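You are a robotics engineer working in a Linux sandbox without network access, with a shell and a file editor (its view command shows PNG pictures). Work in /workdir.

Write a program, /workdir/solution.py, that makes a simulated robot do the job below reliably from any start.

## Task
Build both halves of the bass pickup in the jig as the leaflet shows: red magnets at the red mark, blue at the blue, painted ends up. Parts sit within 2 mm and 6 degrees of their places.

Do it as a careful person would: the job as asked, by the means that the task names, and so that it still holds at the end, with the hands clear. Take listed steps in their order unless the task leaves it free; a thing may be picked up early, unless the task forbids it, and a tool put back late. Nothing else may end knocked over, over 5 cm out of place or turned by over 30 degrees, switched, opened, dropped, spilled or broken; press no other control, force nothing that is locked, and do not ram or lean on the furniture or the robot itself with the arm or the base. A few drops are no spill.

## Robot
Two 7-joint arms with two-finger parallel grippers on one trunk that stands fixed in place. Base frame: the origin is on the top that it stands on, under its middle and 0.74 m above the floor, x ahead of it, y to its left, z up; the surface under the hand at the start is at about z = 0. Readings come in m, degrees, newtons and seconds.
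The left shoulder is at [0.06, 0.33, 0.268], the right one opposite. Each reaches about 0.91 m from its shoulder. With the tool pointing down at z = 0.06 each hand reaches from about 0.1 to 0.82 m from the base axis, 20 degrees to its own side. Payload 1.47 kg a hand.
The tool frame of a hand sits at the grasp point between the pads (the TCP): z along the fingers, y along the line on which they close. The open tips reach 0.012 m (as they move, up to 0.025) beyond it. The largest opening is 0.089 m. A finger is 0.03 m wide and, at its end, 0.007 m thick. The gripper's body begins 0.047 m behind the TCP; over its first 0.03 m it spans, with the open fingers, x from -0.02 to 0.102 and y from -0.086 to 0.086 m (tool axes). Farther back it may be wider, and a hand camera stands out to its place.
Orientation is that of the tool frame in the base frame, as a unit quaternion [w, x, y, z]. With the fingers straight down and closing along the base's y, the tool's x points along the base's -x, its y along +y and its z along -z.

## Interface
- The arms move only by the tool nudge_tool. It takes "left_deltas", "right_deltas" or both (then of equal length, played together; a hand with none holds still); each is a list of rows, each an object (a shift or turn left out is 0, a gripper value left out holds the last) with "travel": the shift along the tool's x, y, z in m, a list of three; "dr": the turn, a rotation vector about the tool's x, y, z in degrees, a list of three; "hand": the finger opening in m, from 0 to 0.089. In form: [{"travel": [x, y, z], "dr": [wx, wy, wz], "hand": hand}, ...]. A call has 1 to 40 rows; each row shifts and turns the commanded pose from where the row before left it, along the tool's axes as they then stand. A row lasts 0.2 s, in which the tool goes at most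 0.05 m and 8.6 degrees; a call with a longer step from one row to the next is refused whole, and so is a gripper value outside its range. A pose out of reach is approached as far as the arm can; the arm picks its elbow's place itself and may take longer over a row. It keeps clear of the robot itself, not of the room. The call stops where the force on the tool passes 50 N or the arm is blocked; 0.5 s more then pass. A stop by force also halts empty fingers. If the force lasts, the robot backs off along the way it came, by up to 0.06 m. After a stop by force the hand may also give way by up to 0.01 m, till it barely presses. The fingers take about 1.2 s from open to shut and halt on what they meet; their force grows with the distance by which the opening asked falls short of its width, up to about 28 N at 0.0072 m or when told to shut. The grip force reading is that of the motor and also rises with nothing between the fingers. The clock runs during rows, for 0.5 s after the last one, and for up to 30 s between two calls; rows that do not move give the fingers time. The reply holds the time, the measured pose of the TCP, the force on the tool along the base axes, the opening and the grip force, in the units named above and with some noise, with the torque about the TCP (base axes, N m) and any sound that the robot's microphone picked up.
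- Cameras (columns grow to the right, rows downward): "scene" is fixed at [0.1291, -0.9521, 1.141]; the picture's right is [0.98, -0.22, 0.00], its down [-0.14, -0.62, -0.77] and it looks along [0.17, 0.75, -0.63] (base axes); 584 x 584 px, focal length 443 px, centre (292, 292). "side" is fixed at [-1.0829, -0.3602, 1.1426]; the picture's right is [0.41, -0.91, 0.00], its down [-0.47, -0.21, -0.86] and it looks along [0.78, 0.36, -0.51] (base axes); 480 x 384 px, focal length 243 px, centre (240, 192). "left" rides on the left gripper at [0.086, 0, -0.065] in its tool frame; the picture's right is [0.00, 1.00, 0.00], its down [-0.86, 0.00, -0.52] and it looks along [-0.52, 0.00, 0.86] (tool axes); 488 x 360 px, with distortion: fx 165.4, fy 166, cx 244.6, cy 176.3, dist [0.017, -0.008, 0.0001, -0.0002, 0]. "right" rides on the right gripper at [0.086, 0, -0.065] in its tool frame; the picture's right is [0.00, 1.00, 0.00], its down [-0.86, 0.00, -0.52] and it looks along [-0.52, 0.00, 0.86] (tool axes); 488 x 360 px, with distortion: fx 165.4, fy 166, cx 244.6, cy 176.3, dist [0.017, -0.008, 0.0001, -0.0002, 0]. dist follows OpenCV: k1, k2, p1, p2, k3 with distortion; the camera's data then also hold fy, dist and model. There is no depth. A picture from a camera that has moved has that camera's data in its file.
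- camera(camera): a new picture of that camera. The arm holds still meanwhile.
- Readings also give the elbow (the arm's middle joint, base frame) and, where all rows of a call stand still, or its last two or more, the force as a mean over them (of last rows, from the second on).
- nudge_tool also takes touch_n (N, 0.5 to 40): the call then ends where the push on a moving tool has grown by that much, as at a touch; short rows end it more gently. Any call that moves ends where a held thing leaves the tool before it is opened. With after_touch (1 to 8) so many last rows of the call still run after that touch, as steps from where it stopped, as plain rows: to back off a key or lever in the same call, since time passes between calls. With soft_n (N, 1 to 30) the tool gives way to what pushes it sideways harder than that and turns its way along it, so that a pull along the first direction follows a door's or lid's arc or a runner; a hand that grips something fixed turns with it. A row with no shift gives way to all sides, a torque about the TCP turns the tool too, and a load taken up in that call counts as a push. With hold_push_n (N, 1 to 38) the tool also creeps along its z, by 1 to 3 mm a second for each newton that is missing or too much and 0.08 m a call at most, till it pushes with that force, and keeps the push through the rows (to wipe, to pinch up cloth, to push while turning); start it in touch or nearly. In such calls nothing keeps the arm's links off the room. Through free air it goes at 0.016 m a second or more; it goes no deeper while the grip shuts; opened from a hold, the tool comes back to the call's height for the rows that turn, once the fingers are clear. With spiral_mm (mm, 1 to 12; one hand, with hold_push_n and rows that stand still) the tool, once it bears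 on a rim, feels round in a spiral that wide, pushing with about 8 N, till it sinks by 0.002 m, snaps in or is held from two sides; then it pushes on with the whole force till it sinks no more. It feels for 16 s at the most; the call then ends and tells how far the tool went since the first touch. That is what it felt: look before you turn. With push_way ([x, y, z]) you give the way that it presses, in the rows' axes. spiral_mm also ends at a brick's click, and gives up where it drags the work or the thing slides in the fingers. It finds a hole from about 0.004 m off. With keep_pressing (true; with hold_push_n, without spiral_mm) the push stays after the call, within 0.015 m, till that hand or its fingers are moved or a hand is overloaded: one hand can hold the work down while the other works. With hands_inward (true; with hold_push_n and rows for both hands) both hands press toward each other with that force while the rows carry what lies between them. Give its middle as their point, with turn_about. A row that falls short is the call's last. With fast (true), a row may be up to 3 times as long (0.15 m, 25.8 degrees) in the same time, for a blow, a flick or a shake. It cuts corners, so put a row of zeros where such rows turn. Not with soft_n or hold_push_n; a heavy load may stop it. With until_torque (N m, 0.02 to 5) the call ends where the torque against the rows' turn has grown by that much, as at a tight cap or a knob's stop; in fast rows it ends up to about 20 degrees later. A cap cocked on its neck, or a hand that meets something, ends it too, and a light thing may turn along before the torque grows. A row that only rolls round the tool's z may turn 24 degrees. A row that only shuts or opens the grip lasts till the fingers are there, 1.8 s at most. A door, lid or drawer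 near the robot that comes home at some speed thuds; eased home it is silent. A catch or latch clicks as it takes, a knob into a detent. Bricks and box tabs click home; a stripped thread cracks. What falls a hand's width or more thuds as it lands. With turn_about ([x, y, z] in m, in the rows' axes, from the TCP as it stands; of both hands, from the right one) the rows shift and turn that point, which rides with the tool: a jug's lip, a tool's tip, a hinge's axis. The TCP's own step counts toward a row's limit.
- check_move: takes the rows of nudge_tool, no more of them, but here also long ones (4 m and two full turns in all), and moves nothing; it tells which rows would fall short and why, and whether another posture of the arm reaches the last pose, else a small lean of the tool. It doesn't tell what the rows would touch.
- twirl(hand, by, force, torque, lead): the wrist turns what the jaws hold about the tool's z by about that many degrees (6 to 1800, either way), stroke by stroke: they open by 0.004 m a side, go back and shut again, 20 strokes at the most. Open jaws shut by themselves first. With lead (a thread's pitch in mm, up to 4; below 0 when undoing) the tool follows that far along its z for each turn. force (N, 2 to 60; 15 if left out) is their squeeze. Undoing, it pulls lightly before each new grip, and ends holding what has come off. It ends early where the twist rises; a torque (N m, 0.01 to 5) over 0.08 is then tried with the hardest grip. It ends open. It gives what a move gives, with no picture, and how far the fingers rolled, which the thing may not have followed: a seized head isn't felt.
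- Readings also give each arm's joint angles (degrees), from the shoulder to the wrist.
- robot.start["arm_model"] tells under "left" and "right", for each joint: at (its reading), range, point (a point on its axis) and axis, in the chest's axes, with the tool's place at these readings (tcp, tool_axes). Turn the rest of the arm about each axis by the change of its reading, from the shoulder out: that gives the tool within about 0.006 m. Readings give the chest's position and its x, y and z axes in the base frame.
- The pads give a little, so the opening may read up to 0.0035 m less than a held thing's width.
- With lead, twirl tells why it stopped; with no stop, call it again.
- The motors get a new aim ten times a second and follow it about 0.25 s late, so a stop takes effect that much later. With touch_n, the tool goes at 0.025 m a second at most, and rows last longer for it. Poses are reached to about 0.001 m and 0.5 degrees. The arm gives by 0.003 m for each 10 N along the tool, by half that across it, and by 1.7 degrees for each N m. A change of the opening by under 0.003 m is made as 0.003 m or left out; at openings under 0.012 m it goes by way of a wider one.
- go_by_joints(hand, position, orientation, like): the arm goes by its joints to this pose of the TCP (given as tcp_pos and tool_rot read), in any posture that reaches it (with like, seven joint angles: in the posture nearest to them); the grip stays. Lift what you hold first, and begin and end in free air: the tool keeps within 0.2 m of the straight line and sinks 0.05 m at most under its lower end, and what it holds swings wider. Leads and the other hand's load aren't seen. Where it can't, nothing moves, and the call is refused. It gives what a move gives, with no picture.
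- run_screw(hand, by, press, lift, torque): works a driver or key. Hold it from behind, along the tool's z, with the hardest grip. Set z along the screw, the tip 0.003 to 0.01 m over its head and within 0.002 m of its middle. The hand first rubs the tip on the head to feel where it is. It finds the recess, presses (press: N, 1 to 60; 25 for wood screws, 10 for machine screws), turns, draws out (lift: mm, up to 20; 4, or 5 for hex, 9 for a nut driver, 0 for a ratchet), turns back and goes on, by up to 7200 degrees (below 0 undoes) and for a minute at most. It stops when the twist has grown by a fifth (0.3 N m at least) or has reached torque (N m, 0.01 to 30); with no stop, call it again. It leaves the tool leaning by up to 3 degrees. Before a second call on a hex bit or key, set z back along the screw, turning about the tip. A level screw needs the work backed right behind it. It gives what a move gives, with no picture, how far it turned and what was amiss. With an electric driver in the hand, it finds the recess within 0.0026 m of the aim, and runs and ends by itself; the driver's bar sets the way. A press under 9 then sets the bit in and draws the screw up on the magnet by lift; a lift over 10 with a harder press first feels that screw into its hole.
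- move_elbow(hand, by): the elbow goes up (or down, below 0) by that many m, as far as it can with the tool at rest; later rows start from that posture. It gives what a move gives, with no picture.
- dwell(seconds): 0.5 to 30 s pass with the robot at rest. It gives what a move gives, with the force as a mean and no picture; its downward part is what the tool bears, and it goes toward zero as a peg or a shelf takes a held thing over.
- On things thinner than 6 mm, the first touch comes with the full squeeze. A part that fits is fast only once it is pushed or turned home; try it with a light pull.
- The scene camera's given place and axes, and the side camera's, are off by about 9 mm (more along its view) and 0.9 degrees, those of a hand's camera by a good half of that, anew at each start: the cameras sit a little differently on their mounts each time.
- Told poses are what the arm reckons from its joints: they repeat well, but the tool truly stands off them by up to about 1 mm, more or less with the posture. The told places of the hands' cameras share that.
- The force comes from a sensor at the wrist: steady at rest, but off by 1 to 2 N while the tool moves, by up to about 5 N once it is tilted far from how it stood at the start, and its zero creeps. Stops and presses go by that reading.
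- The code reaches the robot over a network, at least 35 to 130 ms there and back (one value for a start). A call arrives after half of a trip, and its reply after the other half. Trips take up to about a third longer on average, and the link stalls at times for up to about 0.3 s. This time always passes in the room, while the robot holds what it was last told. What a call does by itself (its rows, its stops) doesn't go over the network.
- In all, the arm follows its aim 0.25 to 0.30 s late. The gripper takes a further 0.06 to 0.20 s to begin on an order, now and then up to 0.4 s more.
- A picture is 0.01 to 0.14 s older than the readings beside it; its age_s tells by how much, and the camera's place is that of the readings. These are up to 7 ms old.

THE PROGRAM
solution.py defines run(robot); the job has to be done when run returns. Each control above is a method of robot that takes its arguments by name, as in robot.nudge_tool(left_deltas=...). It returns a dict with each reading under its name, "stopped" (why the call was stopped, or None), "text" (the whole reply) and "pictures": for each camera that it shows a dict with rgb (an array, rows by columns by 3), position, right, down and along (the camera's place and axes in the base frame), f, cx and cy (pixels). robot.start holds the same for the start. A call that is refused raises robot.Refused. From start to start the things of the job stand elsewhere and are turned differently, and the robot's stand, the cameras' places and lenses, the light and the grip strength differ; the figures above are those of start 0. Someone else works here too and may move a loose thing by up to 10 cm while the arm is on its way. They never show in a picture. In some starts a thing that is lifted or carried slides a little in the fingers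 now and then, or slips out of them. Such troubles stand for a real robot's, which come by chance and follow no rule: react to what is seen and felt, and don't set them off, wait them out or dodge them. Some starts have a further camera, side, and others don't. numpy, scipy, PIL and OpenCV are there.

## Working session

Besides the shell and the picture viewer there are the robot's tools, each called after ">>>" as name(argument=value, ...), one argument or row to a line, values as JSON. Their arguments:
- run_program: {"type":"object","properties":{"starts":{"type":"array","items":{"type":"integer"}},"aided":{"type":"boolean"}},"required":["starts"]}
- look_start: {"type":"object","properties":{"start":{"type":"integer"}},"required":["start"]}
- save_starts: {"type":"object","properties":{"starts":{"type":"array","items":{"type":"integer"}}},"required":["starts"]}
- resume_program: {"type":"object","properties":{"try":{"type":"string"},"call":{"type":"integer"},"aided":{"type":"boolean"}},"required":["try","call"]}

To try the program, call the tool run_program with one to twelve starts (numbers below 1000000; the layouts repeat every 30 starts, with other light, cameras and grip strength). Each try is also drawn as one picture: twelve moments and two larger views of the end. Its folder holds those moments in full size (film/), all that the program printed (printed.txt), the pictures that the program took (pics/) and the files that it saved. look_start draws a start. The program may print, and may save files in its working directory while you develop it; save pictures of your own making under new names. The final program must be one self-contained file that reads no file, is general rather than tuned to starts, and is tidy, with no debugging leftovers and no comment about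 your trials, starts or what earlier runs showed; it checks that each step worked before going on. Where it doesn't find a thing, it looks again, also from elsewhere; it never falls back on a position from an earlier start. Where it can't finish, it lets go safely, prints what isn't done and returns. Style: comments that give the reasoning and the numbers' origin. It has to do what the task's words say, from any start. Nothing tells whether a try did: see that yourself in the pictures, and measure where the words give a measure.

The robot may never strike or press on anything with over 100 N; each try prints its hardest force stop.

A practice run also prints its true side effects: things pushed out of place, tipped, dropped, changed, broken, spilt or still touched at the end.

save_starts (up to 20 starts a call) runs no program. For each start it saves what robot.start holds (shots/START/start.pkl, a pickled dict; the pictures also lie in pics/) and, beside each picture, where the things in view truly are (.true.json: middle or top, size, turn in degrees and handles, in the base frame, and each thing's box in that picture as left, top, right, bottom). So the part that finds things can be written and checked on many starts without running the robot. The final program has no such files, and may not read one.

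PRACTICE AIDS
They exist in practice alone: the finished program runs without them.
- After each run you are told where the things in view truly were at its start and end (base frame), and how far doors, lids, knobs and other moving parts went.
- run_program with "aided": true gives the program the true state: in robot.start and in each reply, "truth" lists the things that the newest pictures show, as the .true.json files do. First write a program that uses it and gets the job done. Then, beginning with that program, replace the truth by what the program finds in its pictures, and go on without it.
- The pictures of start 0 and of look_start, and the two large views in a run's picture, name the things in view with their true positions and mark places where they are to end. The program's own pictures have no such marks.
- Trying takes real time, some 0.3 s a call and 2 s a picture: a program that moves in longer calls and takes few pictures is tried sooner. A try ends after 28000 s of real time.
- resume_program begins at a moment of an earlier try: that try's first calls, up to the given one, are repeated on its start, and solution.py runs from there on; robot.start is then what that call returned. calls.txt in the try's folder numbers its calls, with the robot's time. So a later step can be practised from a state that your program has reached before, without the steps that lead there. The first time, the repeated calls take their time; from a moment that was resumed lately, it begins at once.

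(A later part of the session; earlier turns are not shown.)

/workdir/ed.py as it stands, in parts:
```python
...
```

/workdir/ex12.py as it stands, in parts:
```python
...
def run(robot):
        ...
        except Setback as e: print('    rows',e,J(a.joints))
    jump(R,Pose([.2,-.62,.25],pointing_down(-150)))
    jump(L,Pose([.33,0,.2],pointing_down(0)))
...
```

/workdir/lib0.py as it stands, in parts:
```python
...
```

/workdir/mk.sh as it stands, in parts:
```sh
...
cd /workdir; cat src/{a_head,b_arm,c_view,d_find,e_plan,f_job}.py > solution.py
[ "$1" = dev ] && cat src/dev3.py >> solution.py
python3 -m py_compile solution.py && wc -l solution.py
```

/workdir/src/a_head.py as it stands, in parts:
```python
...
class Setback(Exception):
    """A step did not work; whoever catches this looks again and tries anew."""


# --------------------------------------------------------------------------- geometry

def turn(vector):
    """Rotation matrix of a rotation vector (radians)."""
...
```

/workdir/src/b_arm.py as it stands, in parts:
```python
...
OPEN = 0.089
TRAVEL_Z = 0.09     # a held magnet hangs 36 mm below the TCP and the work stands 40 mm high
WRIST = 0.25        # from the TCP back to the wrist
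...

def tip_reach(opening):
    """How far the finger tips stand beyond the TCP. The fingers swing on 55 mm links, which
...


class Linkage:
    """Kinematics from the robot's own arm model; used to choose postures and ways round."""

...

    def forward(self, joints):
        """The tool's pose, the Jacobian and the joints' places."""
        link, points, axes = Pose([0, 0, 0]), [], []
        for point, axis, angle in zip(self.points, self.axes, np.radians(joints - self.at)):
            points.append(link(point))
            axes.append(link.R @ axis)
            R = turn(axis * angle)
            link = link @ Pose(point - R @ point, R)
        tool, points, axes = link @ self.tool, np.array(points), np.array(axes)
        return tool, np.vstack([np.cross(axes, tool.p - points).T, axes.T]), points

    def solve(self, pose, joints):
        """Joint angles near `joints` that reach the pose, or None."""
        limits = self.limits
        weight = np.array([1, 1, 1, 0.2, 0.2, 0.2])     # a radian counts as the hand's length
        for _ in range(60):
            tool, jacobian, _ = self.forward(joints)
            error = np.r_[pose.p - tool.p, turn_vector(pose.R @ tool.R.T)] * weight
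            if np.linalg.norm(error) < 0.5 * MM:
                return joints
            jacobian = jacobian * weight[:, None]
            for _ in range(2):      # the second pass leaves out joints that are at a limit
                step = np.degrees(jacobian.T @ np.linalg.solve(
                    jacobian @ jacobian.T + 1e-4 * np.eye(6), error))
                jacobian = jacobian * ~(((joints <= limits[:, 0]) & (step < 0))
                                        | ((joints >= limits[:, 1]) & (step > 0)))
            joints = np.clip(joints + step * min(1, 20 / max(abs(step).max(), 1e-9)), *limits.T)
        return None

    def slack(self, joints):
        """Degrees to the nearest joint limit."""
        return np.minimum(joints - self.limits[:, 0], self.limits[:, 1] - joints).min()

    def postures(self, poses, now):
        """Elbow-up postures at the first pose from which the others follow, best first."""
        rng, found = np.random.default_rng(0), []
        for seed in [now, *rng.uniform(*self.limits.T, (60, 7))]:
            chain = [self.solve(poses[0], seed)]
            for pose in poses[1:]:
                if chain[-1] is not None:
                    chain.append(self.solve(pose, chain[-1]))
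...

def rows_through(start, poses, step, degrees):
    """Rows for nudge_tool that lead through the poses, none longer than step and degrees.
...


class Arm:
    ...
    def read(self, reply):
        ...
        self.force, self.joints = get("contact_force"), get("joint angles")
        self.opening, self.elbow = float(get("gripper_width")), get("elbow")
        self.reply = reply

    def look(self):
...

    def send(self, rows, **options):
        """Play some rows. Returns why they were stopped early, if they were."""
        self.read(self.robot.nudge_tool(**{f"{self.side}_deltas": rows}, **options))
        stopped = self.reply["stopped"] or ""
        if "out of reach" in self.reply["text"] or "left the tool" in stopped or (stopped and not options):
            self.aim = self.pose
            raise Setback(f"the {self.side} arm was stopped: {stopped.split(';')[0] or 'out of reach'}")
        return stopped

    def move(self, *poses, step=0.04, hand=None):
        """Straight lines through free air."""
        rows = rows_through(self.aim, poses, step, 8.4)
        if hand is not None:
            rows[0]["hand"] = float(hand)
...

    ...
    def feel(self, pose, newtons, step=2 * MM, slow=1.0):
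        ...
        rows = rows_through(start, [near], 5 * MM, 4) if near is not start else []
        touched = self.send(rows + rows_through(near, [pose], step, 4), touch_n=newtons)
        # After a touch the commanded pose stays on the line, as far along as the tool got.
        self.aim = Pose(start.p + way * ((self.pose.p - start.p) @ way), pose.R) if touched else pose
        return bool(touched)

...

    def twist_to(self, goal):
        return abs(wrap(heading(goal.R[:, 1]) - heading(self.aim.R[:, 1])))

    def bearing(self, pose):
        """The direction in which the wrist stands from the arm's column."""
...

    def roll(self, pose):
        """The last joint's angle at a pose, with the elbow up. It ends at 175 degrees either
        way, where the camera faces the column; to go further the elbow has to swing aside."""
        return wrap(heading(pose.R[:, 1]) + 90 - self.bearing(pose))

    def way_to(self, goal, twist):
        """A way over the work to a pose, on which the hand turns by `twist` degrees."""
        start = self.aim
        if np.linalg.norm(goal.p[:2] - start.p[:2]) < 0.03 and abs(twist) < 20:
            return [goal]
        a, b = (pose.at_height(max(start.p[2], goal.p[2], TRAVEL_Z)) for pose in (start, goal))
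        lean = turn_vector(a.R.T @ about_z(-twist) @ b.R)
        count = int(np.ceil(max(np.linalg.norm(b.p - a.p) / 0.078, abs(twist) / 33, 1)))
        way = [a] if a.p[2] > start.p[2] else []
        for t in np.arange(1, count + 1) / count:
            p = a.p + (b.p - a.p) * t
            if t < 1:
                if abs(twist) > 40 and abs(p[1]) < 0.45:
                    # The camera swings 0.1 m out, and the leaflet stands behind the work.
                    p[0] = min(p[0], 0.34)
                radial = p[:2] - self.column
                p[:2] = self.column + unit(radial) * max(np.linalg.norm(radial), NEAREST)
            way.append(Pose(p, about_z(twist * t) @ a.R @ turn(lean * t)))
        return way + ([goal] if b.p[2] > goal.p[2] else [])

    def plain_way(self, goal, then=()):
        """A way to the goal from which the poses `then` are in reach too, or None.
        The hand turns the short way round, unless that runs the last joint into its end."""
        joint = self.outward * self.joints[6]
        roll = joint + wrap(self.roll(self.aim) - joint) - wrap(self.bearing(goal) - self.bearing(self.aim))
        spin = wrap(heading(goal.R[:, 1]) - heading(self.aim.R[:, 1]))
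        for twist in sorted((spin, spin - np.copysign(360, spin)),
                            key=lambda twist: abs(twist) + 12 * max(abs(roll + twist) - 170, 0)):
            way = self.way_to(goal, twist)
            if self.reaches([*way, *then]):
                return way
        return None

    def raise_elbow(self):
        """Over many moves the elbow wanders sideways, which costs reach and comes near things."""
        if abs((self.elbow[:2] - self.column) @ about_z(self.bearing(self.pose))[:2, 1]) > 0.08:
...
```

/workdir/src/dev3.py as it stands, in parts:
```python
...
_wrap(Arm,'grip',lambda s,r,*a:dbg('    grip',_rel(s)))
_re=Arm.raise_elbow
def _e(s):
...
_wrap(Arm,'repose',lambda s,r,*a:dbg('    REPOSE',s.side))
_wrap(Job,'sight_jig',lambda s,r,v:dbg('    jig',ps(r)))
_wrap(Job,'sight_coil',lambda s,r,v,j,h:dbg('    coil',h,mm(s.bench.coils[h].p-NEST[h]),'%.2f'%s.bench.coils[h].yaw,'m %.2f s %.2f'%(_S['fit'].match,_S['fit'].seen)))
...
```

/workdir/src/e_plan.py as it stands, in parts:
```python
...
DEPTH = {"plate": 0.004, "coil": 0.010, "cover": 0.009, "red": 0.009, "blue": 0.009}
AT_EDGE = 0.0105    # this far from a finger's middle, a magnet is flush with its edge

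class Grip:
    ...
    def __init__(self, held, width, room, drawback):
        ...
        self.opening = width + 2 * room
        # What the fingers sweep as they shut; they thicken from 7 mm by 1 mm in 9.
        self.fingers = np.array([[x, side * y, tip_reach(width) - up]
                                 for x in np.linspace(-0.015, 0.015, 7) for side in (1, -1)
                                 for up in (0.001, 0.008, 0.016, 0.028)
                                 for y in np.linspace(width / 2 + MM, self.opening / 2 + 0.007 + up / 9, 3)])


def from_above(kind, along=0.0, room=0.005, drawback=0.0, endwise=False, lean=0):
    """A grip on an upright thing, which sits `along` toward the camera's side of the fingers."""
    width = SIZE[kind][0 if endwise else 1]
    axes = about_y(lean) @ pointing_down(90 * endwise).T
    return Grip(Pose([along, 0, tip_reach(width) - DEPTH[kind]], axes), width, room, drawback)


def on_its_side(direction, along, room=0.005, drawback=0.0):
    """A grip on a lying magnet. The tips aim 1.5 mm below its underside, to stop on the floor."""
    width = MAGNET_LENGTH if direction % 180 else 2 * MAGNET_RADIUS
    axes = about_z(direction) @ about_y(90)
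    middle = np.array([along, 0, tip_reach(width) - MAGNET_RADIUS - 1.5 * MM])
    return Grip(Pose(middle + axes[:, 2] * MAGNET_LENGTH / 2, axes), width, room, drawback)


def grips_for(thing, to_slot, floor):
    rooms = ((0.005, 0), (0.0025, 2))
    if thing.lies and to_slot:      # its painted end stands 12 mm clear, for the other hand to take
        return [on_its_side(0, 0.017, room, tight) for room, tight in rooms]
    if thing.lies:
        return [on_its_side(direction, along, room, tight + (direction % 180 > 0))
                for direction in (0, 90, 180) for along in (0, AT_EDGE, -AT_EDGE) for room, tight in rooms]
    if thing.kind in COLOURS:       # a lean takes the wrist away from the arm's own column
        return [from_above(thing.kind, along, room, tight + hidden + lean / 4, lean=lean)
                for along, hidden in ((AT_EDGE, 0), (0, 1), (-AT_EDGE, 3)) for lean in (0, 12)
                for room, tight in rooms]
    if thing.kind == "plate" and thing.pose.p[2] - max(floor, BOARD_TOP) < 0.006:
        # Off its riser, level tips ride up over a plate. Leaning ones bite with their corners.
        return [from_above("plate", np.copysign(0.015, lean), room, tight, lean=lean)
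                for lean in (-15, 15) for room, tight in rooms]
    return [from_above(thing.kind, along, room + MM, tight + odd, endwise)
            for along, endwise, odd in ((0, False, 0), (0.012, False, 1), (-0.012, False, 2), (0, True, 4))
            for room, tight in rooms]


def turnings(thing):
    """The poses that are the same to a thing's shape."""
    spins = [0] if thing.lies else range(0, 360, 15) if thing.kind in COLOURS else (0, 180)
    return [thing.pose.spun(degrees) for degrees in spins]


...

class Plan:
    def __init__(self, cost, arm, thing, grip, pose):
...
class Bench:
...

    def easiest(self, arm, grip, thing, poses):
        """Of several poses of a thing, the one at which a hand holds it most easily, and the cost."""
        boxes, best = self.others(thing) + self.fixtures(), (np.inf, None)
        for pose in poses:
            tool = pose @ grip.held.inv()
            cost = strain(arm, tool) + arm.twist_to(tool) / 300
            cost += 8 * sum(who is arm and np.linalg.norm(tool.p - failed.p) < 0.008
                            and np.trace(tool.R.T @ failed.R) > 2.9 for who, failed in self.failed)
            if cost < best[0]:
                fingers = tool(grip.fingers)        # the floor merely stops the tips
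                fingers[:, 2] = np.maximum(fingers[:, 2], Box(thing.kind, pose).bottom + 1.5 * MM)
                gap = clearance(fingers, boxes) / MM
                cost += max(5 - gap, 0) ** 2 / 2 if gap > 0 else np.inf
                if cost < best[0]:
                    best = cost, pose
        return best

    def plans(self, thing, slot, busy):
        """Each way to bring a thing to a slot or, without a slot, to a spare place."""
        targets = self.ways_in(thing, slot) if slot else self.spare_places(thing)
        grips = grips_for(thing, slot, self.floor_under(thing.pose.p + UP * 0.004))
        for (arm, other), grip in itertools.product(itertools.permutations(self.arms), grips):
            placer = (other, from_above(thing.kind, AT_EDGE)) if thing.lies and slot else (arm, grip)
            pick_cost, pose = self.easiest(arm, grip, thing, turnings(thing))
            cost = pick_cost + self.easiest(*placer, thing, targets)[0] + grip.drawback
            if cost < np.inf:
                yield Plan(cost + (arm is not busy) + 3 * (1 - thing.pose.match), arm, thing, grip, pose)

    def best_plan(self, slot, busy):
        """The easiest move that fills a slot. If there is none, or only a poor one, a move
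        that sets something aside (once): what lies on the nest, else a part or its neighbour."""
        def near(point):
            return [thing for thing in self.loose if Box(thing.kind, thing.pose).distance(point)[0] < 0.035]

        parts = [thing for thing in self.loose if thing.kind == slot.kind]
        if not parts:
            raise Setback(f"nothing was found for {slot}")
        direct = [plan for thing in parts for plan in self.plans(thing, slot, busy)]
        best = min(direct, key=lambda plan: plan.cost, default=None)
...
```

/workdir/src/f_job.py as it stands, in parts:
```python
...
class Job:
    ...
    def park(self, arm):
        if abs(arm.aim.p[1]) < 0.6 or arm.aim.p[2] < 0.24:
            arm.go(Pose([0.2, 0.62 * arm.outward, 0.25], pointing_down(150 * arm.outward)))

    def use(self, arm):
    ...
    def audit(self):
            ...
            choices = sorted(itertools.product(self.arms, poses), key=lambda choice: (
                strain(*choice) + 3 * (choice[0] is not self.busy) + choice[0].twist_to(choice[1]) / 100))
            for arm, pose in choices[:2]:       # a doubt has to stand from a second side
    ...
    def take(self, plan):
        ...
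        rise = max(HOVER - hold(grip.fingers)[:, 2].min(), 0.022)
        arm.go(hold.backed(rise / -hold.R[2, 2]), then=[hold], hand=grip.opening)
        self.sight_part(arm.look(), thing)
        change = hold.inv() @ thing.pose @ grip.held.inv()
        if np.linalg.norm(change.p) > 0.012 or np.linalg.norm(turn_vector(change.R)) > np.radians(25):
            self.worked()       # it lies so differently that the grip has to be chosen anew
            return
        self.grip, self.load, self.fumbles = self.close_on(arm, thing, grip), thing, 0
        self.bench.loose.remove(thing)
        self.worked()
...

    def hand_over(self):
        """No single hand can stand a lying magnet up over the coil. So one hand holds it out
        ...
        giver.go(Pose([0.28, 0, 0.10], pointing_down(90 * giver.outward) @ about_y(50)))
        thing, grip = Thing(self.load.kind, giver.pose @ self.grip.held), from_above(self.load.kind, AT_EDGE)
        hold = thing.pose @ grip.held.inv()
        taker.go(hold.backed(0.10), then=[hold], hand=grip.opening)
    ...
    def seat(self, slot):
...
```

```bash
cd /workdir; python3 - <<'E'
from vt import *
import collections
tall={}
for s in range(30):
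    st=pickle.load(open(f'shots/{s}/start.pkl','rb'))
    print(s,np.round(st['left_tcp_pos'],2),np.round(st['right_tcp_pos'],2),np.round(st['left_joint angles']).astype(int),np.round(st['right_joint angles']).astype(int)) if s<12 else 0
    for t in things(s):
        c=t['centre']; top=c[2]+t['size'][2]/2 if 'size' in t else c[2]*2
        if top>.06 and 'leaflet' not in t['name']: tall[(s,t['name'])]=(np.round(c,2).tolist(),round(top,2))
for k,v in tall.items(): print(k,v)
E
```

```text
0 [ 0.46 -0.01  0.32] [ 0.07 -0.73  0.28] [  25   10   17   90   -3   81 -138] [-87 -15  -1 124   0  71  91]
1 [0.38 0.08 0.34] [ 0.4  -0.23  0.3 ] [  42  -14   -4  114   -1   80 -142] [  76  -39  -45  127  -27   84 -138]
2 [ 0.46 -0.01  0.28] [ 0.2  -0.71  0.3 ] [  25   10   17   97   -3   74 -138] [-67 -15  -2 121  -1  74 111]
3 [0.46 0.01 0.29] [ 0.39 -0.5   0.32] [  28    8   12   97   -2   76 -140] [-61 -25  28 123  12  80 142]
4 [0.43 0.17 0.3 ] [ 0.4  -0.23  0.3 ] [  40  -16  -14  120   -4   75 -154] [  76  -39  -45  127  -27   83 -138]
5 [ 0.39 -0.07  0.31] [ 0.37 -0.43  0.33] [  45    7    6   95   -1   78 -129] [-52 -34  24 127  13  84 147]
6 [0.39 0.06 0.33] [ 0.45 -0.41  0.32] [  33  -11    6  112    1   78 -142] [-61 -22  42 118  15  79 156]
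7 [0.44 0.15 0.25] [ 0.43 -0.26  0.3 ] [  39  -11  -13  125   -3   65 -152] [  90  -46  -55  121  -37   89 -135]
8 [0.46 0.03 0.28] [ 0.34 -0.31  0.35] [  26    5   12  102   -1   73 -142] [  66  -53  -35  128  -28   99 -142]
9 [ 0.46 -0.06  0.25] [ 0.07 -0.73  0.31] [  33   17   13   93   -4   71 -133] [-88 -15  -1 120   0  76  91]
10 [0.44 0.15 0.27] [ 0.41 -0.21  0.29] [  76  -16  -45  121  -12   71 -144] [  80  -33  -48  126  -24   79 -138]
11 [0.39 0.03 0.3 ] [ 0.33 -0.21  0.35] [  32   -7   10  112    1   75 -139] [  60  -40  -24  127  -15   90 -139]
(0, 'blue tour t-shirt') ([0.34, -0.79, 0.05], 0.09)
(9, 'blue tour t-shirt') ([0.34, -0.79, 0.05], 0.09)
(23, 'blue tour t-shirt') ([0.29, -0.74, 0.05], 0.09)
```

```bash
cd /workdir; cat > t10.py <<'E'
from vt import *
G=load(['a_head','b_arm','c_view']); globals().update(G)
for s in range(30):
    j=[t for t in things(s) if 'jig' in t['name']][0]; J=Pose([*j['centre'][:2],.018],about_z(j['yaw']))
    r=lambda c:np.hypot(c[0]-.06,abs(c[1])-.33)*1000
    print(s,J.p[:2],j['yaw'],[(h[0],int(r(J(NEST[h]))),int(min(r(J(NEST[h]+x)) for x in HOLES))) for h in COLOURS])
E
python3 t10.py; grep PLAN runs/*_start0/dbg.txt | tail -14 | cut -c1-140
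```

```text
0 [ 0.261 -0.251] 42.0 [('r', 170, 153), ('b', 261, 244)]
1 [ 0.221 -0.093] -36.0 [('r', 312, 309), ('b', 266, 264)]
2 [ 0.26  -0.208] 21.0 [('r', 200, 184), ('b', 271, 253)]
3 [ 0.31 -0.19] -90.0 [('r', 326, 316), ('b', 248, 242)]
4 [ 0.255 -0.036] -58.0 [('r', 373, 355), ('b', 317, 311)]
5 [ 0.245 -0.23 ] -138.0 [('r', 254, 237), ('b', 166, 148)]
6 [ 0.241 -0.106] -109.0 [('r', 333, 316), ('b', 242, 225)]
7 [ 0.244 -0.047] 79.0 [('r', 292, 275), ('b', 382, 366)]
8 [ 0.257 -0.1  ] 13.0 [('r', 286, 274), ('b', 324, 309)]
9 [ 0.288 -0.26 ] -172.0 [('r', 275, 257), ('b', 204, 187)]
10 [ 0.316 -0.032] 118.0 [('r', 359, 354), ('b', 407, 389)]
11 [ 0.239 -0.091] 73.0 [('r', 253, 236), ('b', 343, 327)]
12 [ 0.205 -0.088] 145.0 [('r', 260, 259), ('b', 309, 306)]
13 [ 0.315 -0.064] -91.0 [('r', 412, 399), ('b', 324, 311)]
14 [ 0.31 -0.04] -90.0 [('r', 427, 413), ('b', 338, 325)]
15 [ 0.31 -0.04] -90.0 [('r', 427, 413), ('b', 338, 325)]
16 [0.26 0.01] -90.0 [('r', 357, 343), ('b', 348, 333)]
17 [ 0.215 -0.084] 141.0 [('r', 266, 266), ('b', 319, 315)]
18 [ 0.272 -0.05 ] 179.0 [('r', 359, 347), ('b', 348, 340)]
19 [ 0.274 -0.042] 93.0 [('r', 314, 300), ('b', 403, 389)]
20 [ 0.26 -0.19] -90.0 [('r', 285, 274), ('b', 204, 195)]
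21 [ 0.262 -0.194] -6.0 [('r', 230, 219), ('b', 263, 248)]
22 [ 0.308 -0.191] -176.0 [('r', 313, 296), ('b', 260, 245)]
23 [ 0.215 -0.183] -26.0 [('r', 224, 222), ('b', 211, 202)]
24 [ 0.337 -0.055] 101.0 [('r', 350, 341), ('b', 431, 420)]
25 [ 0.26 -0.09] -90.0 [('r', 357, 343), ('b', 267, 254)]
26 [ 0.31 -0.04] -90.0 [('r', 427, 413), ('b', 338, 325)]
27 [ 0.302 -0.047] 32.0 [('r', 342, 325), ('b', 405, 387)]
28 [ 0.279 -0.057] 145.0 [('r', 333, 330), ('b', 371, 371)]
29 [ 0.31 -0.19] -90.0 [('r', 326, 316), ('b', 248, 242)]
```

```bash
cd /workdir; python3 - <<'E'
s=open('ex12.py').read()
s=s[:s.index("    jump(R,Pose([.2,-.62")]+'''
    def probe(a,poses):
        t=robot.check_move(**{a.side+'_deltas':[r for r in rows_through(a.aim,poses,0.3,60) if r]})['text']
        m=re.search(r'\\(row (\\d+): ([^;]*)',t)
        return (int(m.group(1)),m.group(2)) if m else (99,'')
    C=np.array([.06,-.33,0]); D=lambda b:about_z(b)[:,0]
    jump(R,Pose([.2,-.7,.25],pointing_down(-150)),False)
    jump(L,Pose([.3,0,.2],pointing_down(90)),False)
    for park in ((.2,-.7),(.06,-.73),(.06,-.85),(-.1,-.72),(.36,-.62)):
        jump(R,Pose([*park,.27],pointing_down(-150)),False); out=[]
        for b in (0,30,60):
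            P=Pose(C+D(b)*.24+UP*.14,pointing_down(b+180))
            if jump(L,P,False):
                n,why=probe(L,[Pose(C+D(b)*(.24-.01*k)+UP*.04,P.R) for k in range(16)])
                out.append('b%d ok to %.2f (%s)'%(b,.24-.01*(n-2),why[-18:]))
        print('park',park,out)
        jump(L,Pose([.3,0,.2],pointing_down(90)),False)
    jump(L,Pose([.2,.7,.25],pointing_down(150)),False)
    for yaw,lean in ((180,0),(90,0),(180,-15),(135,-15),(0,15),(45,15)):
        P=Pose(C+D(30)*.24+UP*.14,pointing_down(30+yaw)@about_y(lean))
        if jump(R,P,False):
            out=[]
            for r in np.arange(.22,.1,-.01):
                n,why=probe(R,[Pose(C+D(30)*r+UP*z,P.R) for z in (.14,.09,.04)])
                if n<99: break
            print('near',yaw,lean,'fails at %.2f'%r,why,'j4 there',nat(R,Pose(C+D(30)*r+UP*.04,P.R)).round())
'''
open('ex13.py','w').write(s)
E
cat src/{a_head,b_arm,c_view,d_find,e_plan}.py ex13.py > solution.py
```

```text
(no output)
```

>>> run_program(
  starts=[5],
)

```text
start 5: the program ran to its end; ended at 98 s after 104 calls; force stops 0; side effects: none; picture: runs/026_start5/film.png
truly, at the start (base frame, m): pickup jig middle [0.245, -0.23, 0.012], turned -138.0 degrees; brass base plate middle [0.259, 0.03, 0.017], turned -87.0 degrees; wound coil middle [0.323, 0.03, 0.016], turned -94.0 degrees; pickup cover middle [0.259, 0.142, 0.007], turned 2.0 degrees; north pole magnet middle [0.257, -0.386, 0.01], turned 16.0 degrees; north pole magnet middle [0.284, -0.434, 0.022], turned -90.0 degrees; north pole magnet middle [0.367, -0.437, 0.01], turned 71.0 degrees; north pole magnet middle [0.335, -0.525, 0.01], turned 151.0 degrees; brass base plate middle [0.259, -0.06, 0.017], turned -92.0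 degrees; wound coil middle [0.323, -0.06, 0.016], turned -85.0 degrees; pickup cover middle [0.417, 0.053, 0.015], turned -173.0 degrees; south pole magnet middle [0.35, -0.376, 0.01], turned -99.0 degrees; south pole magnet middle [0.336, -0.434, 0.022], turned -90.0 degrees; south pole magnet middle [0.284, -0.466, 0.022], turned -90.0 degrees; south pole magnet middle [0.292, -0.527, 0.01], turned 38.0 degrees; coil board middle [0.325, -0.015, 0.008], turned -90.0 degrees
truly, at the end (base frame, m): pickup jig middle [0.245, -0.23, 0.012], turned -138.0 degrees; brass base plate middle [0.259, 0.03, 0.017], turned -87.0 degrees; wound coil middle [0.323, 0.03, 0.016], turned -94.0 degrees; pickup cover middle [0.259, 0.142, 0.007], turned 2.0 degrees; north pole magnet middle [0.257, -0.386, 0.01], turned 16.0 degrees; north pole magnet middle [0.284, -0.434, 0.022], turned -90.0 degrees; north pole magnet middle [0.367, -0.437, 0.01], turned 71.0 degrees; north pole magnet middle [0.335, -0.525, 0.01], turned 151.0 degrees; brass base plate middle [0.259, -0.06, 0.017], turned -92.0 degrees; wound coil middle [0.323, -0.06, 0.016], turned -85.0 degrees; pickup cover middle [0.417, 0.053, 0.015], turned -173.0 degrees; south pole magnet middle [0.35, -0.376, 0.01], turned -99.0 degrees; south pole magnet middle [0.336, -0.434, 0.022], turned -90.0 degrees; south pole magnet middle [0.284, -0.466, 0.022], turned -90.0 degrees; south pole magnet middle [0.292, -0.527, 0.01], turned 38.0 degrees; coil board middle [0.325, -0.015, 0.008], turned -90.0 degrees
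park (0.2, -0.7) ['b0 ok to 0.18 (meet the other arm)', 'b30 ok to 0.18 (meet the other arm)', 'b60 ok to 0.15 (meet the other arm)']
park (0.06, -0.73) ['b0 ok to 0.18 (meet the other arm)', 'b30 ok to 0.17 (meet the other arm)', 'b60 ok to 0.13 (meet the other arm)']
park (0.06, -0.85) ['b0 ok to 0.18 (meet the other arm)', 'b30 ok to 0.16 (meet the other arm)', 'b60 ok to 0.12 (meet the other arm)']
park (-0.1, -0.72) ['b0 ok to 0.18 (meet the other arm)', 'b30 ok to 0.13 (meet the other arm)', "b60 ok to 0.12 (t the robot's body)"]
park (0.36, -0.62) ['b0 ok to 0.15 (meet the other arm)', 'b30 ok to 0.17 (meet the other arm)', 'b60 ok to 0.18 (meet the other arm)']
near 180 0 fails at 0.16 joint 2, 4 at its end (1 is at the shoulder) j4 there [ 30. -55.   0. 191.   0.  44.  -0.]
near 90 0 fails at 0.16 joint 2, 4 at its end (1 is at the shoulder) j4 there [ 30. -55.   0. 191.   0.  44.  90.]
near 180 -15 fails at 0.11  j4 there [ 30. -49.   0. 187.  -0.  57.  -0.]
near 135 -15 fails at 0.12 the arm would meet the robot's body j4 there [ 17. -50.   0. 188.  10.  56.  26.]
near 0 15 fails at 0.15 the arm would meet the robot's body j4 there [ 30. -32.   0. 179.  -0.  48. 180.]
near 45 15 fails at 0.13 joint 4, 7 at its end (1 is at the shoulder) j4 there [ 42. -45.   0. 186. -10.  52. 154.]
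```

```bash
cd /workdir; python3 - <<'E'
from vt import *
import cv2
ims=[]
for s in range(30):
    st=pickle.load(open(f'shots/{s}/start.pkl','rb'))
    if 'side' in st['pictures'] and len(ims)<6: ims.append(cv2.putText(st['pictures']['side']['rgb'][...,::-1].copy(),str(s),(5,25),0,.8,(0,0,255),2))
cv2.imwrite('v/side.png',np.vstack([np.hstack(ims[:3]),np.hstack(ims[3:6])]))
E
```

```text
(no output)
```

View /workdir/v/side.png

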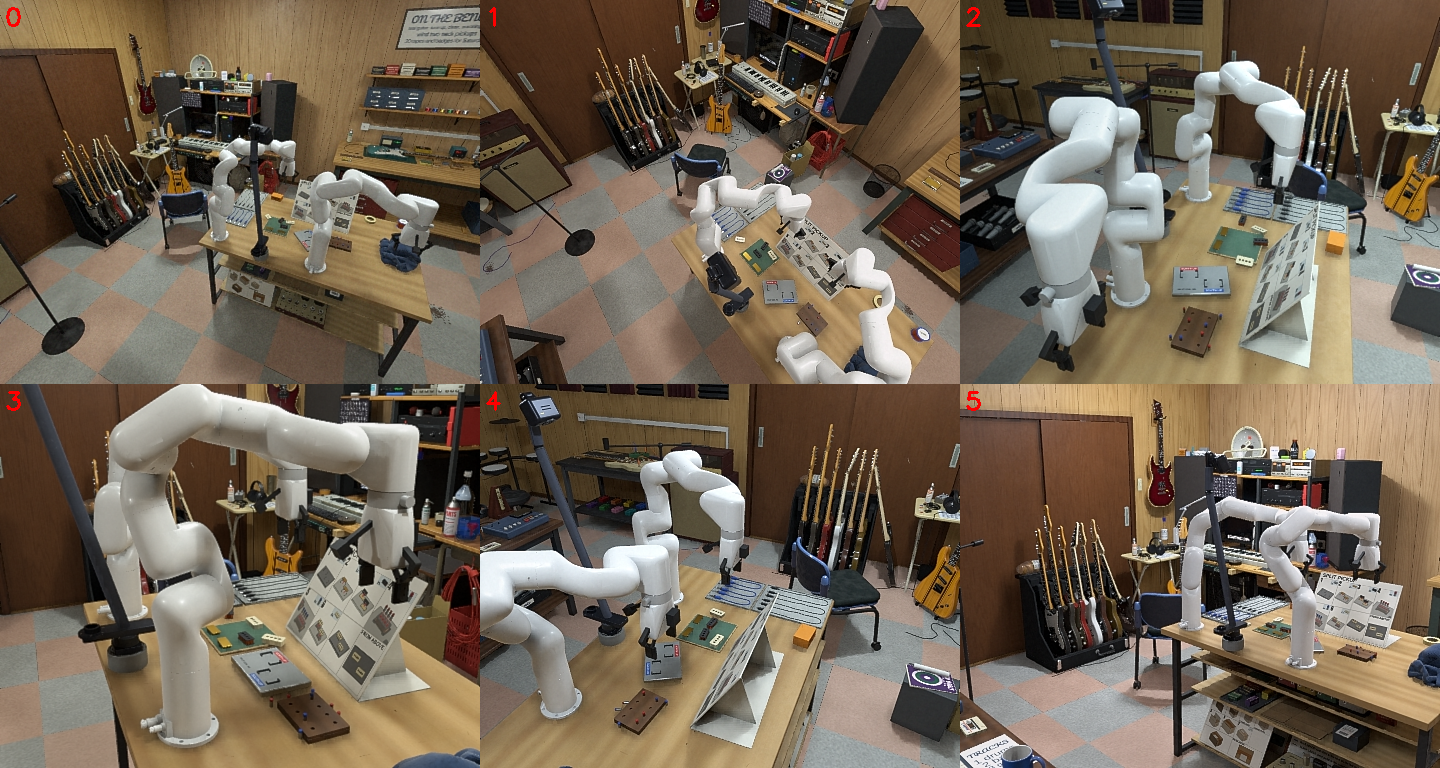

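```bash
cd /workdir; cp -r src src_bak_0120; python3 - <<'E'
from ed import *
sub('a_head','''    """A step did not work; whoever catches this looks again and tries anew."""
''','''    """A step did not work; whoever catches this looks again and tries anew."""


class OutOfReach(Setback):
    """The arm cannot get there. Nothing was touched, so another way can be tried at once."""
''')
between('b_arm','TRAVEL_Z =','def tip_reach','''TRAVEL_Z = 0.14     # a held magnet hangs 36 mm lower, a joint move may dip 50 mm, the work is 40 mm high
WRIST = 0.25        # from the TCP back to the wrist
ROLL_LIMIT = 171    # the last joint ends at 175 degrees


''')
sub('b_arm','used to choose postures and ways round','used to choose postures')
between('b_arm','    def forward(','def rows_through','''    def forward(self, joints):
        """The tool's pose and the Jacobian."""
        link, points, axes = Pose([0, 0, 0]), [], []
        for point, axis, angle in zip(self.points, self.axes, np.radians(joints - self.at)):
            points.append(link(point))
            axes.append(link.R @ axis)
            R = turn(axis * angle)
            link = link @ Pose(point - R @ point, R)
        tool, axes = link @ self.tool, np.array(axes)
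        return tool, np.vstack([np.cross(axes, tool.p - points).T, axes.T])

    def solve(self, pose, joints):
        """Joint angles near `joints` that reach a pose, or None. The third joint, which
        would swing the elbow aside, stays as it is."""
        weight = np.array([1, 1, 1, 0.2, 0.2, 0.2])     # a radian counts as the hand's length
        for _ in range(30):
            tool, jacobian = self.forward(joints)
            error = np.r_[pose.p - tool.p, turn_vector(pose.R @ tool.R.T)] * weight
            if np.linalg.norm(error) < 0.5 * MM:
                return wrap(joints - self.limits.mean(1)) + self.limits.mean(1)
            jacobian = jacobian * weight[:, None] * (np.arange(7) != 2)
            step = np.degrees(jacobian.T @ np.linalg.solve(jacobian @ jacobian.T + 1e-5 * np.eye(6), error))
            joints = joints + step * min(1, 25 / abs(step).max())
        return None

    def stops_between(self, start, goal):
        """Turning each joint evenly swings the hand on an arc. Where that would dip or
        bulge toward the leaflet by over 2 cm, these postures on the way straighten it."""
        halfway = (start + goal) / 2
        a, b, middle = (self.forward(joints)[0] for joints in (start, goal, halfway))
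        x, z = min(middle.p[0], max(a.p[0], b.p[0], 0.33)), max(middle.p[2], min(a.p[2], b.p[2]))
        better = Pose([x, middle.p[1], z], middle.R)
        stop = self.solve(better, halfway) if np.linalg.norm(better.p - middle.p) > 0.02 else None
        if stop is None:
            return []
        stop[6] = halfway[6]
        return [*self.stops_between(start, stop), stop, *self.stops_between(stop, goal)]


''')
sub('b_arm','''        self.opening, self.elbow = float(get("gripper_width")), get("elbow")
        self.reply = reply
''','''        self.opening, self.reply = float(get("gripper_width")), reply
''')
between('b_arm','    def send(','    def move(','''    def send(self, rows, **options):
        """Play some rows. Returns why they were stopped early, if they were."""
        self.read(self.robot.nudge_tool(**{f"{self.side}_deltas": rows}, **options))
        return self.outcome(expect_touch=bool(options))

    def outcome(self, expect_touch=False):
        stopped = self.reply["stopped"] or ""
        if "out of reach" in self.reply["text"] or "left the tool" in stopped or (stopped and not expect_touch):
            self.aim = self.pose
            raise Setback(f"the {self.side} arm was stopped: {stopped.split(';')[0] or 'out of reach'}")
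        return stopped

''')
sub('b_arm','''        touched = self.send(rows + rows_through(near, [pose], step, 4), touch_n=newtons)
''','''        rows += rows_through(near, [pose], step, 4)
        touched = any(self.send(rows[first:first + 40], touch_n=newtons) for first in range(0, len(rows), 40))
''')
sub('b_arm','if touched else pose\n        return bool(touched)','if touched else pose\n        return touched')
between('b_arm','    def roll(',None,'''    def roll(self, pose):
        """The last joint's angle with the fingers down and the elbow up. Its two ends lie
        where the camera faces the column."""
        return wrap(heading(pose.R[:, 1]) + 90 - self.bearing(pose))

    def posture(self, pose):
        """The joint angles at a pose with the elbow straight up, or None if the wrist would
        be near the end of its roll, or so nearly straight that it flips over."""
        # The left arm's first and last joint count the other way round.
        guess = np.array([-self.outward * self.bearing(pose), 0, 0, 130, 0, 50, self.outward * self.roll(pose)])
        joints = self.linkage.solve(pose, guess)
        return None if joints is None or abs(joints[6]) > ROLL_LIMIT or joints[5] < 10 else joints

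    def can_descend_to(self, pose):
        low, high = self.posture(pose), self.posture(overhead(pose))
        return low is not None and high is not None and abs(low[6] - high[6]) < 90

    def swing(self, pose, joints):
        orientation = np.roll(Rotation.from_matrix(pose.R).as_quat(), 1)
        try:
            self.read(self.robot.go_by_joints(hand=self.side, position=pose.p.tolist(),
                                              orientation=orientation.tolist(), like=joints.tolist()))
        except self.robot.Refused:
            raise OutOfReach(f"the {self.side} arm finds no way to {pose.p.round(3)}") from None
        self.outcome()
        self.aim = pose

    def go(self, goal, then=(), hand=None):
        """Travel to a pose from which the poses `then` are in reach: straight up, across by
        the joints, straight down. On long rows the elbow would wander until a joint jams."""
        if np.linalg.norm(goal.p[:2] - self.aim.p[:2]) > 0.03 or angle_between(self.aim, goal) > 20:
            joints = self.posture(overhead(goal))
            if joints is None:
                raise OutOfReach(f"the {self.side} arm has no posture for {goal.p.round(3)}")
            if self.aim.p[2] < TRAVEL_Z - 0.005:
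                self.move(overhead(self.aim))
            for stop in self.linkage.stops_between(self.joints, joints):
                self.swing(self.linkage.forward(stop)[0], stop)
            self.swing(overhead(goal), joints)
        if not self.reaches([goal, *then]):
            raise OutOfReach(f"the {self.side} arm cannot reach {goal.p.round(3)}")
        self.move(goal, hand=hand)
''')
sub('b_arm','class Linkage:','''def overhead(pose):
    return pose.at_height(max(pose.p[2], TRAVEL_Z))


class Linkage:''')
between('b_arm','    def twist_to(','    def bearing(','')
open('src/a_head.py','a').write('''

def angle_between(a, b):
    return np.degrees(np.linalg.norm(turn_vector(a.R.T @ b.R)))
''')

# grips
between('e_plan','def from_above(','def turnings(','''def from_above(kind, along=0.0, room=0.005, drawback=0.0, endwise=False, lean=0):
    """A grip on an upright thing, which sits `along` toward the camera's side of the fingers.
    With a `lean` above 0 that side goes down, and the wrist goes with it."""
    width = SIZE[kind][0 if endwise else 1]
    axes = about_y(lean) @ pointing_down(90 * endwise).T
    return Grip(Pose([along, 0, tip_reach(width) - DEPTH[kind]], axes), width, room, drawback + abs(lean) / 4)


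def on_its_side(direction, along, room=0.005, drawback=0.0, lean=0):
    """A grip on a lying magnet. The tips aim 1.5 mm below its underside, to stop on the floor."""
    width = MAGNET_LENGTH if direction % 180 else 2 * MAGNET_RADIUS
    axes = about_y(lean) @ about_z(direction) @ about_y(90)
    lowest = np.sign(lean) * FINGER_EDGE
    middle = [lowest, 0, tip_reach(width)] + about_y(lean) @ [along - lowest, 0, -MAGNET_RADIUS - 1.5 * MM]
    return Grip(Pose(middle + axes[:, 2] * MAGNET_LENGTH / 2, axes), width, room, drawback + abs(lean) / 4)


def on_its_end(colour, lean, room=0.005, drawback=0.0):
    """A grip on an upright magnet's top that leaves it in the camera's view."""
    return from_above(colour, AT_EDGE - DEPTH[colour] * np.tan(np.radians(lean)), room, drawback, lean=lean)


def grips_for(thing, to_slot, floor):
    """A lean takes the wrist away from an arm's column. It spoils the view and the hold, so
    steep ones, and any on a coil or cover, only serve to fetch a thing to a spare place."""
    kind, grips = thing.kind, []
    leans = () if to_slot else (15, -15, 27, -27)
    for room, tight in ((0.005, 0), (0.0025, 2)):
        if thing.lies and to_slot:      # its painted end stands 12 mm clear, for the other hand to take
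            grips += [on_its_side(0, 0.017, room, tight)]
        elif thing.lies:
            for direction, odd in ((0, 0), (90, 1), (180, 0)):
                grips += [on_its_side(direction, along, room, tight + odd) for along in (0, AT_EDGE, -AT_EDGE)]
                grips += [on_its_side(direction, np.sign(lean) * 0.012, room, tight + odd, lean) for lean in leans]
        elif kind in COLOURS:
            grips += [on_its_end(kind, lean, room, tight) for lean in (0, 12, 24)]
            grips += [from_above(kind, along, room, tight + hidden) for along, hidden in ((0, 1), (-AT_EDGE, 3))]
        elif kind == "plate":
            grips += [from_above(kind, np.sign(lean) * FINGER_EDGE, room, tight, lean=lean) for lean in leans or (15, -15)]
        else:
            grips += [from_above(kind, np.sign(lean) * AT_EDGE, room + MM, tight + 4 * endwise, endwise, lean)
                      for lean in leans for endwise in (False, True)]
        # Off its riser, level tips ride up over a plate; only leaning ones bite, with their corners.
        if kind in HOLE_RADIUS or (kind == "plate" and thing.pose.p[2] - max(floor, BOARD_TOP) > 0.006):
            grips += [from_above(kind, along, room + MM, tight + odd, endwise)
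                      for along, endwise, odd in ((0, False, 0), (0.012, False, 1), (-0.012, False, 2), (0, True, 4))]
    return grips


''')
sub('e_plan',"AT_EDGE = 0.0105 ","FINGER_EDGE = 0.015     # half a finger's width\nAT_EDGE = 0.0105     ")
between('e_plan',"        # What the fingers sweep","def from_above(",'''        # What the fingers sweep as they shut; they thicken from 7 mm by 1 mm in 9.
        self.fingers = np.array([[x, side * y, tip_reach(width) - up]
                                 for x in np.linspace(-FINGER_EDGE, FINGER_EDGE, 7) for side in (1, -1)
                                 for up in (0.001, 0.008, 0.016, 0.028)
                                 for y in np.linspace(width / 2 + MM, self.opening / 2 + 0.007 + up / 9, 3)])


''')
between('e_plan','HAND = ','class Plan:','''# The corners of the gripper's body and of its camera, and the camera's underside with 5 mm to spare.
HAND = np.array([[0.102, 0, -0.047], [0.102, 0, -0.09], *([x, y, -0.047] for x in (-0.02, 0.02) for y in (-0.07, 0.07))])
CAMERA = np.array([[x, y, -0.042] for x in np.linspace(0.06, 0.102, 6) for y in np.linspace(-0.03, 0.03, 7)])


def strain(arm, tool):
    """How awkward a tool pose is for an arm: 0 is easy, 10 is at the limit."""
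    def excess(value, scale):
        return (max(value, 0) / scale) ** 2

    # By check_move, the wrist gets from 0.17 to 0.72 m from its column, and to within 0.11 m
    # of the parked arm's shoulder, which juts out ahead of the other column.
    wrist = tool.backed(WRIST).p[:2]
    reach = np.linalg.norm(wrist - arm.column)
    to_shoulder = np.linalg.norm(wrist - (arm.column + [0.065, 0.026 * arm.outward]) * [1, -1])
    if not 0.18 < reach < 0.71 or to_shoulder < 0.115 or abs(arm.roll(tool)) > ROLL_LIMIT:
        return np.inf
    hand = tool(HAND)
    to_columns = min(np.linalg.norm(hand[:, :2] - arm.column * [1, side], axis=1).min() for side in (1, -1))
    # The leaflet stands right behind the work and leans back by 0.73 m for each m of height.
    toward_leaflet = (hand[:, 0] - 0.73 * hand[:, 2]).max()
    return (excess(0.23 - reach, 0.015) + excess(reach - 0.66, 0.02) + excess(0.15 - to_shoulder, 0.012)
            + excess(0.125 - to_columns, 0.013) + excess(toward_leaflet - 0.37, 0.02)
            + excess(0.05 - hand[:, 2].min(), 0.008) + excess(abs(arm.roll(tool)) - 160, 7))


''')
between('e_plan','    def easiest(','    def best_plan(','''    def easiest(self, arm, grip, thing, poses):
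        """The least cost at which a hand holds a thing at one of several poses, and that pose."""
        def effort(tool):
            repeats = sum(who is arm and np.linalg.norm(tool.p - failed.p) < 0.008 and angle_between(tool, failed) < 18
                          for who, failed in self.failed)
            return strain(arm, tool) + angle_between(arm.aim, tool) / 300 + 8 * repeats

        boxes, best = self.others(thing) + self.fixtures(), (np.inf, None)
        tools = [pose @ grip.held.inv() for pose in poses]
        for cost, pose, tool in sorted(zip(map(effort, tools), poses, tools), key=lambda entry: entry[0]):
            if cost < best[0]:
                points = tool(np.vstack([grip.fingers, CAMERA]))        # the floor merely stops the tips
                points[:, 2] = np.maximum(points[:, 2], Box(thing.kind, pose).bottom + 1.5 * MM)
                gap = clearance(points, boxes) / MM
                cost += max(5 - gap, 0) ** 2 / 2 if gap > 0 else np.inf
                if cost < best[0] and arm.can_descend_to(tool):
                    best = cost, pose
        return best

    def taking_grip(self, arm, magnet, slot):
        """The least cost at which a hand that is passed a magnet puts it in, and its grip."""
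        targets = self.ways_in(magnet, slot)
        return min(((self.easiest(arm, grip, magnet, targets)[0] + grip.drawback, grip)
                    for grip in (on_its_end(magnet.kind, lean) for lean in (0, 12))), key=lambda entry: entry[0])

    def plans(self, thing, slot, busy):
        """Each way to bring a thing to a slot or, without a slot, to a spare place."""
        targets = self.ways_in(thing, slot) if slot else self.spare_places(thing)
        grips = grips_for(thing, slot, self.floor_under(thing.pose.p + UP * 0.004))
        for (arm, other), grip in itertools.product(itertools.permutations(self.arms), grips):
            cost, pose = self.easiest(arm, grip, thing, turnings(thing))
            if pose is not None:
                placing = self.taking_grip(other, thing, slot) if thing.lies and slot else self.easiest(arm, grip, thing, targets)
                cost += placing[0] + grip.drawback + (arm is not busy) + 3 * (1 - thing.pose.match)
                if cost < np.inf:
                    yield Plan(cost, arm, thing, grip, pose)

''')

sub('f_job','''        if abs(arm.aim.p[1]) < 0.6 or arm.aim.p[2] < 0.24:
            arm.go(Pose([0.2, 0.62 * arm.outward, 0.25], pointing_down(150 * arm.outward)))
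''','''        """Turned outward and a little back, an arm leaves the other one most room at its column."""
        if arm.aim.p[0] > -0.05:
            arm.go(Pose([-0.1, 0.72 * arm.outward, 0.27], pointing_down(-130 * arm.outward)))
''')
sub('f_job','choice[0].twist_to(choice[1]) / 100','angle_between(choice[0].aim, choice[1]) / 100')
sub('f_job','''        arm.go(hold.backed(rise / -hold.R[2, 2]), then=[hold], hand=grip.opening)
        self.sight_part(arm.look(), thing)
        change = hold.inv() @ thing.pose @ grip.held.inv()
        if np.linalg.norm(change.p) > 0.012 or np.linalg.norm(turn_vector(change.R)) > np.radians(25):
''','''        try:
            arm.go(hold.backed(rise / -hold.R[2, 2]), then=[hold], hand=grip.opening)
        except OutOfReach:
            return
        self.sight_part(arm.look(), thing)
        seen = thing.pose @ grip.held.inv()
        if np.linalg.norm(seen.p - hold.p) > 0.012 or angle_between(seen, hold) > 25:
''')
sub('f_job','def hand_over(self):','def hand_over(self, slot):')
sub('f_job','''        thing, grip = Thing(self.load.kind, giver.pose @ self.grip.held), from_above(self.load.kind, AT_EDGE)
''','''        thing = Thing(self.load.kind, giver.pose @ self.grip.held)
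        _, grip = self.bench.taking_grip(taker, thing, slot)
''')
sub('f_job','self.hand_over()','self.hand_over(slot)')
sub('f_job','arm.aim.R).at_height(TRAVEL_Z), hand=0.05)','arm.aim.R).at_height(0.09), hand=0.05)')
sub('f_job','''            if arm.aim.p[2] < TRAVEL_Z:
                arm.move(arm.aim.backed(0.02), arm.aim.backed(0.02).at_height(0.11), step=0.02)
''','''            if arm.aim.p[2] < TRAVEL_Z - 0.02:
                arm.move(arm.aim.backed(0.02), overhead(arm.aim.backed(0.02)), step=0.02)
''')
sub('f_job','range(2 * len(self.bench.slots)):      # each part, and once aside before','range(3 * len(self.bench.slots)):      # a part may need a second plan and a move aside')
s=open('src/dev3.py').read()
i=s.index('_re=Arm.raise_elbow'); j=s.index("_wrap(Job,'sight_jig'")
s=s[:i]+'''_go=Arm.go
def _g(s,goal,*a,**k):
    try: _go(s,goal,*a,**k)
    except OutOfReach as e: dbg('    OOR',e,ps(goal),s.joints.round().tolist()); raise
Arm.go=_g
_wrap(Arm,'swing',lambda s,r,p,j:dbg('    POSTURE',s.side,j.round().tolist(),s.joints.round().tolist()) if abs(j-s.joints).max()>8 else None)
'''+s[j:]
open('src/dev3.py','w').write(s)
s=open('t5.py').read()
s=s.replace(s[s.index('class A(Arm)'):s.index('NAMES=')],"st=pickle.load(open('shots/0/start.pkl','rb'))\nclass RR: start=st\n").replace("arms=[A('L',.33),A('R',-.33)]","arms=[Arm(RR,'left'),Arm(RR,'right')]").replace("(busy.side,","(busy.side[0].upper(),")
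s=s.replace("""        busy=plan.arm; B.loose.remove(plan.thing)""","""        if sl is None:
            out.append('%s!%.0f(%d)'%(plan.arm.side[0].upper(),plan.cost,plan.grip.drawback))
            plan.thing.pose=B.easiest(plan.arm,plan.grip,plan.thing,B.spare_places(plan.thing))[1]; plan.thing.pose.match=1
            try: plan,sl=B.best_plan(slot,plan.arm)
            except Setback as e: out.append('XX'); slot.filled=True; continue
        busy=plan.arm; B.loose.remove(plan.thing)""").replace("out.append('--')","out.append('--' if 'nothing' in str(e) else 'XX')").replace('for s in range(30):','for s in map(int,sys.argv[1:]) if sys.argv[1:] else range(30):')
open('t5.py','w').write(s)
E
./mk.sh dev; time python3 t5.py
```

```text
1689 solution.py
0 L3 L0 L3(2) L0 R!5(0) L5(3) R!15(0) L5(3) -- -- R1 R4 -- -- L5(2) L3 leaf 74 t 3.4
1 L0 R1 R0 R0 R0 L2 L8 L!5(3) L~1 L0 L4(3) L5(3) L10 L2 R3(1) leaf 51 t 5.5
2 L1 L0 L1 L1 R5(3) R4(3) R5 R5(3) R1 R1 R2 R2 L3 R3 leaf 51 t 5.9
3 L1 L1 L1 L1 L2 R4 R11 XX R0 R0 R2 XX R3 R3 leaf 68 t 6.3
4 L1 L1 L1 L1 L0 L0 R1 L!7(1) L~0 L0 L1 L~5 R16(2) L3 L4 leaf 1000 t 5.3
5 L0 L2 L0 L2 R1 R2 R12 R18 R4(3) R4(3) R!10(0) L5(3) XX L1 L3 leaf 1000 t 6.8
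6 L1 R2 R1 R1 L2 R3 R7 L10(3) L0 L0 L4(3) L!12(3) L~0 L1 L2 leaf 64 t 5.5
7 L1 L1 L0 L1 L0 L0 L1 -- L0 L0 L0 L12 L2 L3 leaf 50 t 5.4
8 L0 R1 R0 R1 R0 L7(3) L11 -- L0 L5 -- -- L1 R2 leaf 46 t 3.8
9 L0 L1 L0 L1 -- -- -- -- R2 -- -- -- R2 L5 leaf 61 t 1.5
10 L1 L1 L1 R5 R0 R0 R0 R0 R0 R0 R0 R5(3) L3 L4 leaf 61 t 6.4
11 L1 R2 R1 R1 R0 L2 R17(2) L!7(4) R~2 R1 L3 L4(3) L5(3) L1 L2 leaf 44 t 5.4
12 L0 R1 R0 R1 R0 L1 R!1(0) R~1 -- R0 L~1 R5(3) R!12(4) R~0 R1 R2 leaf 42 t 3.7
13 L1 L1 L1 L1 L0 L0 R1 L5 L0 L0 L0 L0 L2 L3 leaf 44 t 6.8
14 L1 L1 L0 L1 L0 L1 L2 XX L0 L0 L~1 XX L3 L3 leaf 40 t 7.9
15 L1 L1 L0 L1 L0 L0 L1 L~14(2) L0 L0 R2 R12 L3 L3 leaf 1000 t 5.6
16 R2 R13(3) R1 L!10(7) L1 L0 L0 L~1 XX L0 L0 L~5 L10 L2 L2 leaf 62 t 5.0
17 L0 R1 R0 R0 R0 R0 L2 XX R9 R!0(0) R~1 L25(6) XX L2 R2 leaf 54 t 7.2
18 L0 R1 R0 R0 R0 R0 L1 L1 L0 L0 L4(3) R11 R1 R21(1) leaf 52 t 4.6
19 L1 L1 L0 L1 L0 L0 L0 L1 L0 L0 L0 L12 L2 L3 leaf 41 t 5.3
20 L1 L1 L0 L2 R1 R4(3) R4(3) R!0(0) R~1 R1 R2 R4(3) R12 R2 L3 leaf 50 t 3.8
21 L0 L0 L0 L0 R~1 R3 R4(3) R9(3) R0 R0 R~6 R9 R1 R2 leaf 40 t 3.3
22 L0 L0 L0 R1 R0 R0 R0 R5 R0 R0 R0 R10 R2 R2 leaf 1000 t 3.9
23 L0 L0 L0 L1 R1 R4(3) R4(3) -- R3 R!0(0) R~0 -- -- R1 L2 leaf 56 t 2.2
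24 L1 L1 L0 L0 L0 L0 L1 R2 R0 R0 R0 R7(3) R3 R3 leaf 78 t 6.1
25 L1 R2 R1 R9(2) R0 L1 L1 R6 R0 L~4 -- -- L2 L2 leaf 63 t 2.8
26 L1 L1 L1 L1 L0 L1 R3 R!1(0) R~0 R0 R0 R~0 XX R2 R3 leaf 50 t 5.0
27 L0 R2 R0 R1 R0 R0 R0 XX R0 R1 R3 R4 R2 L3 leaf 69 t 6.2
28 L0 L1 L0 L1 L0 L0 L1 L!2(0) L~1 L0 L0 L0 R2 R4 R6(4) leaf 87 t 5.1
29 L1 L1 L1 L7(1) R1 R0 R0 R8 R0 R0 R0 R9 R2 R2 leaf 1000 t 4.4
real	2m30.699s
user	2m27.881s
sys	0m0.096s
```

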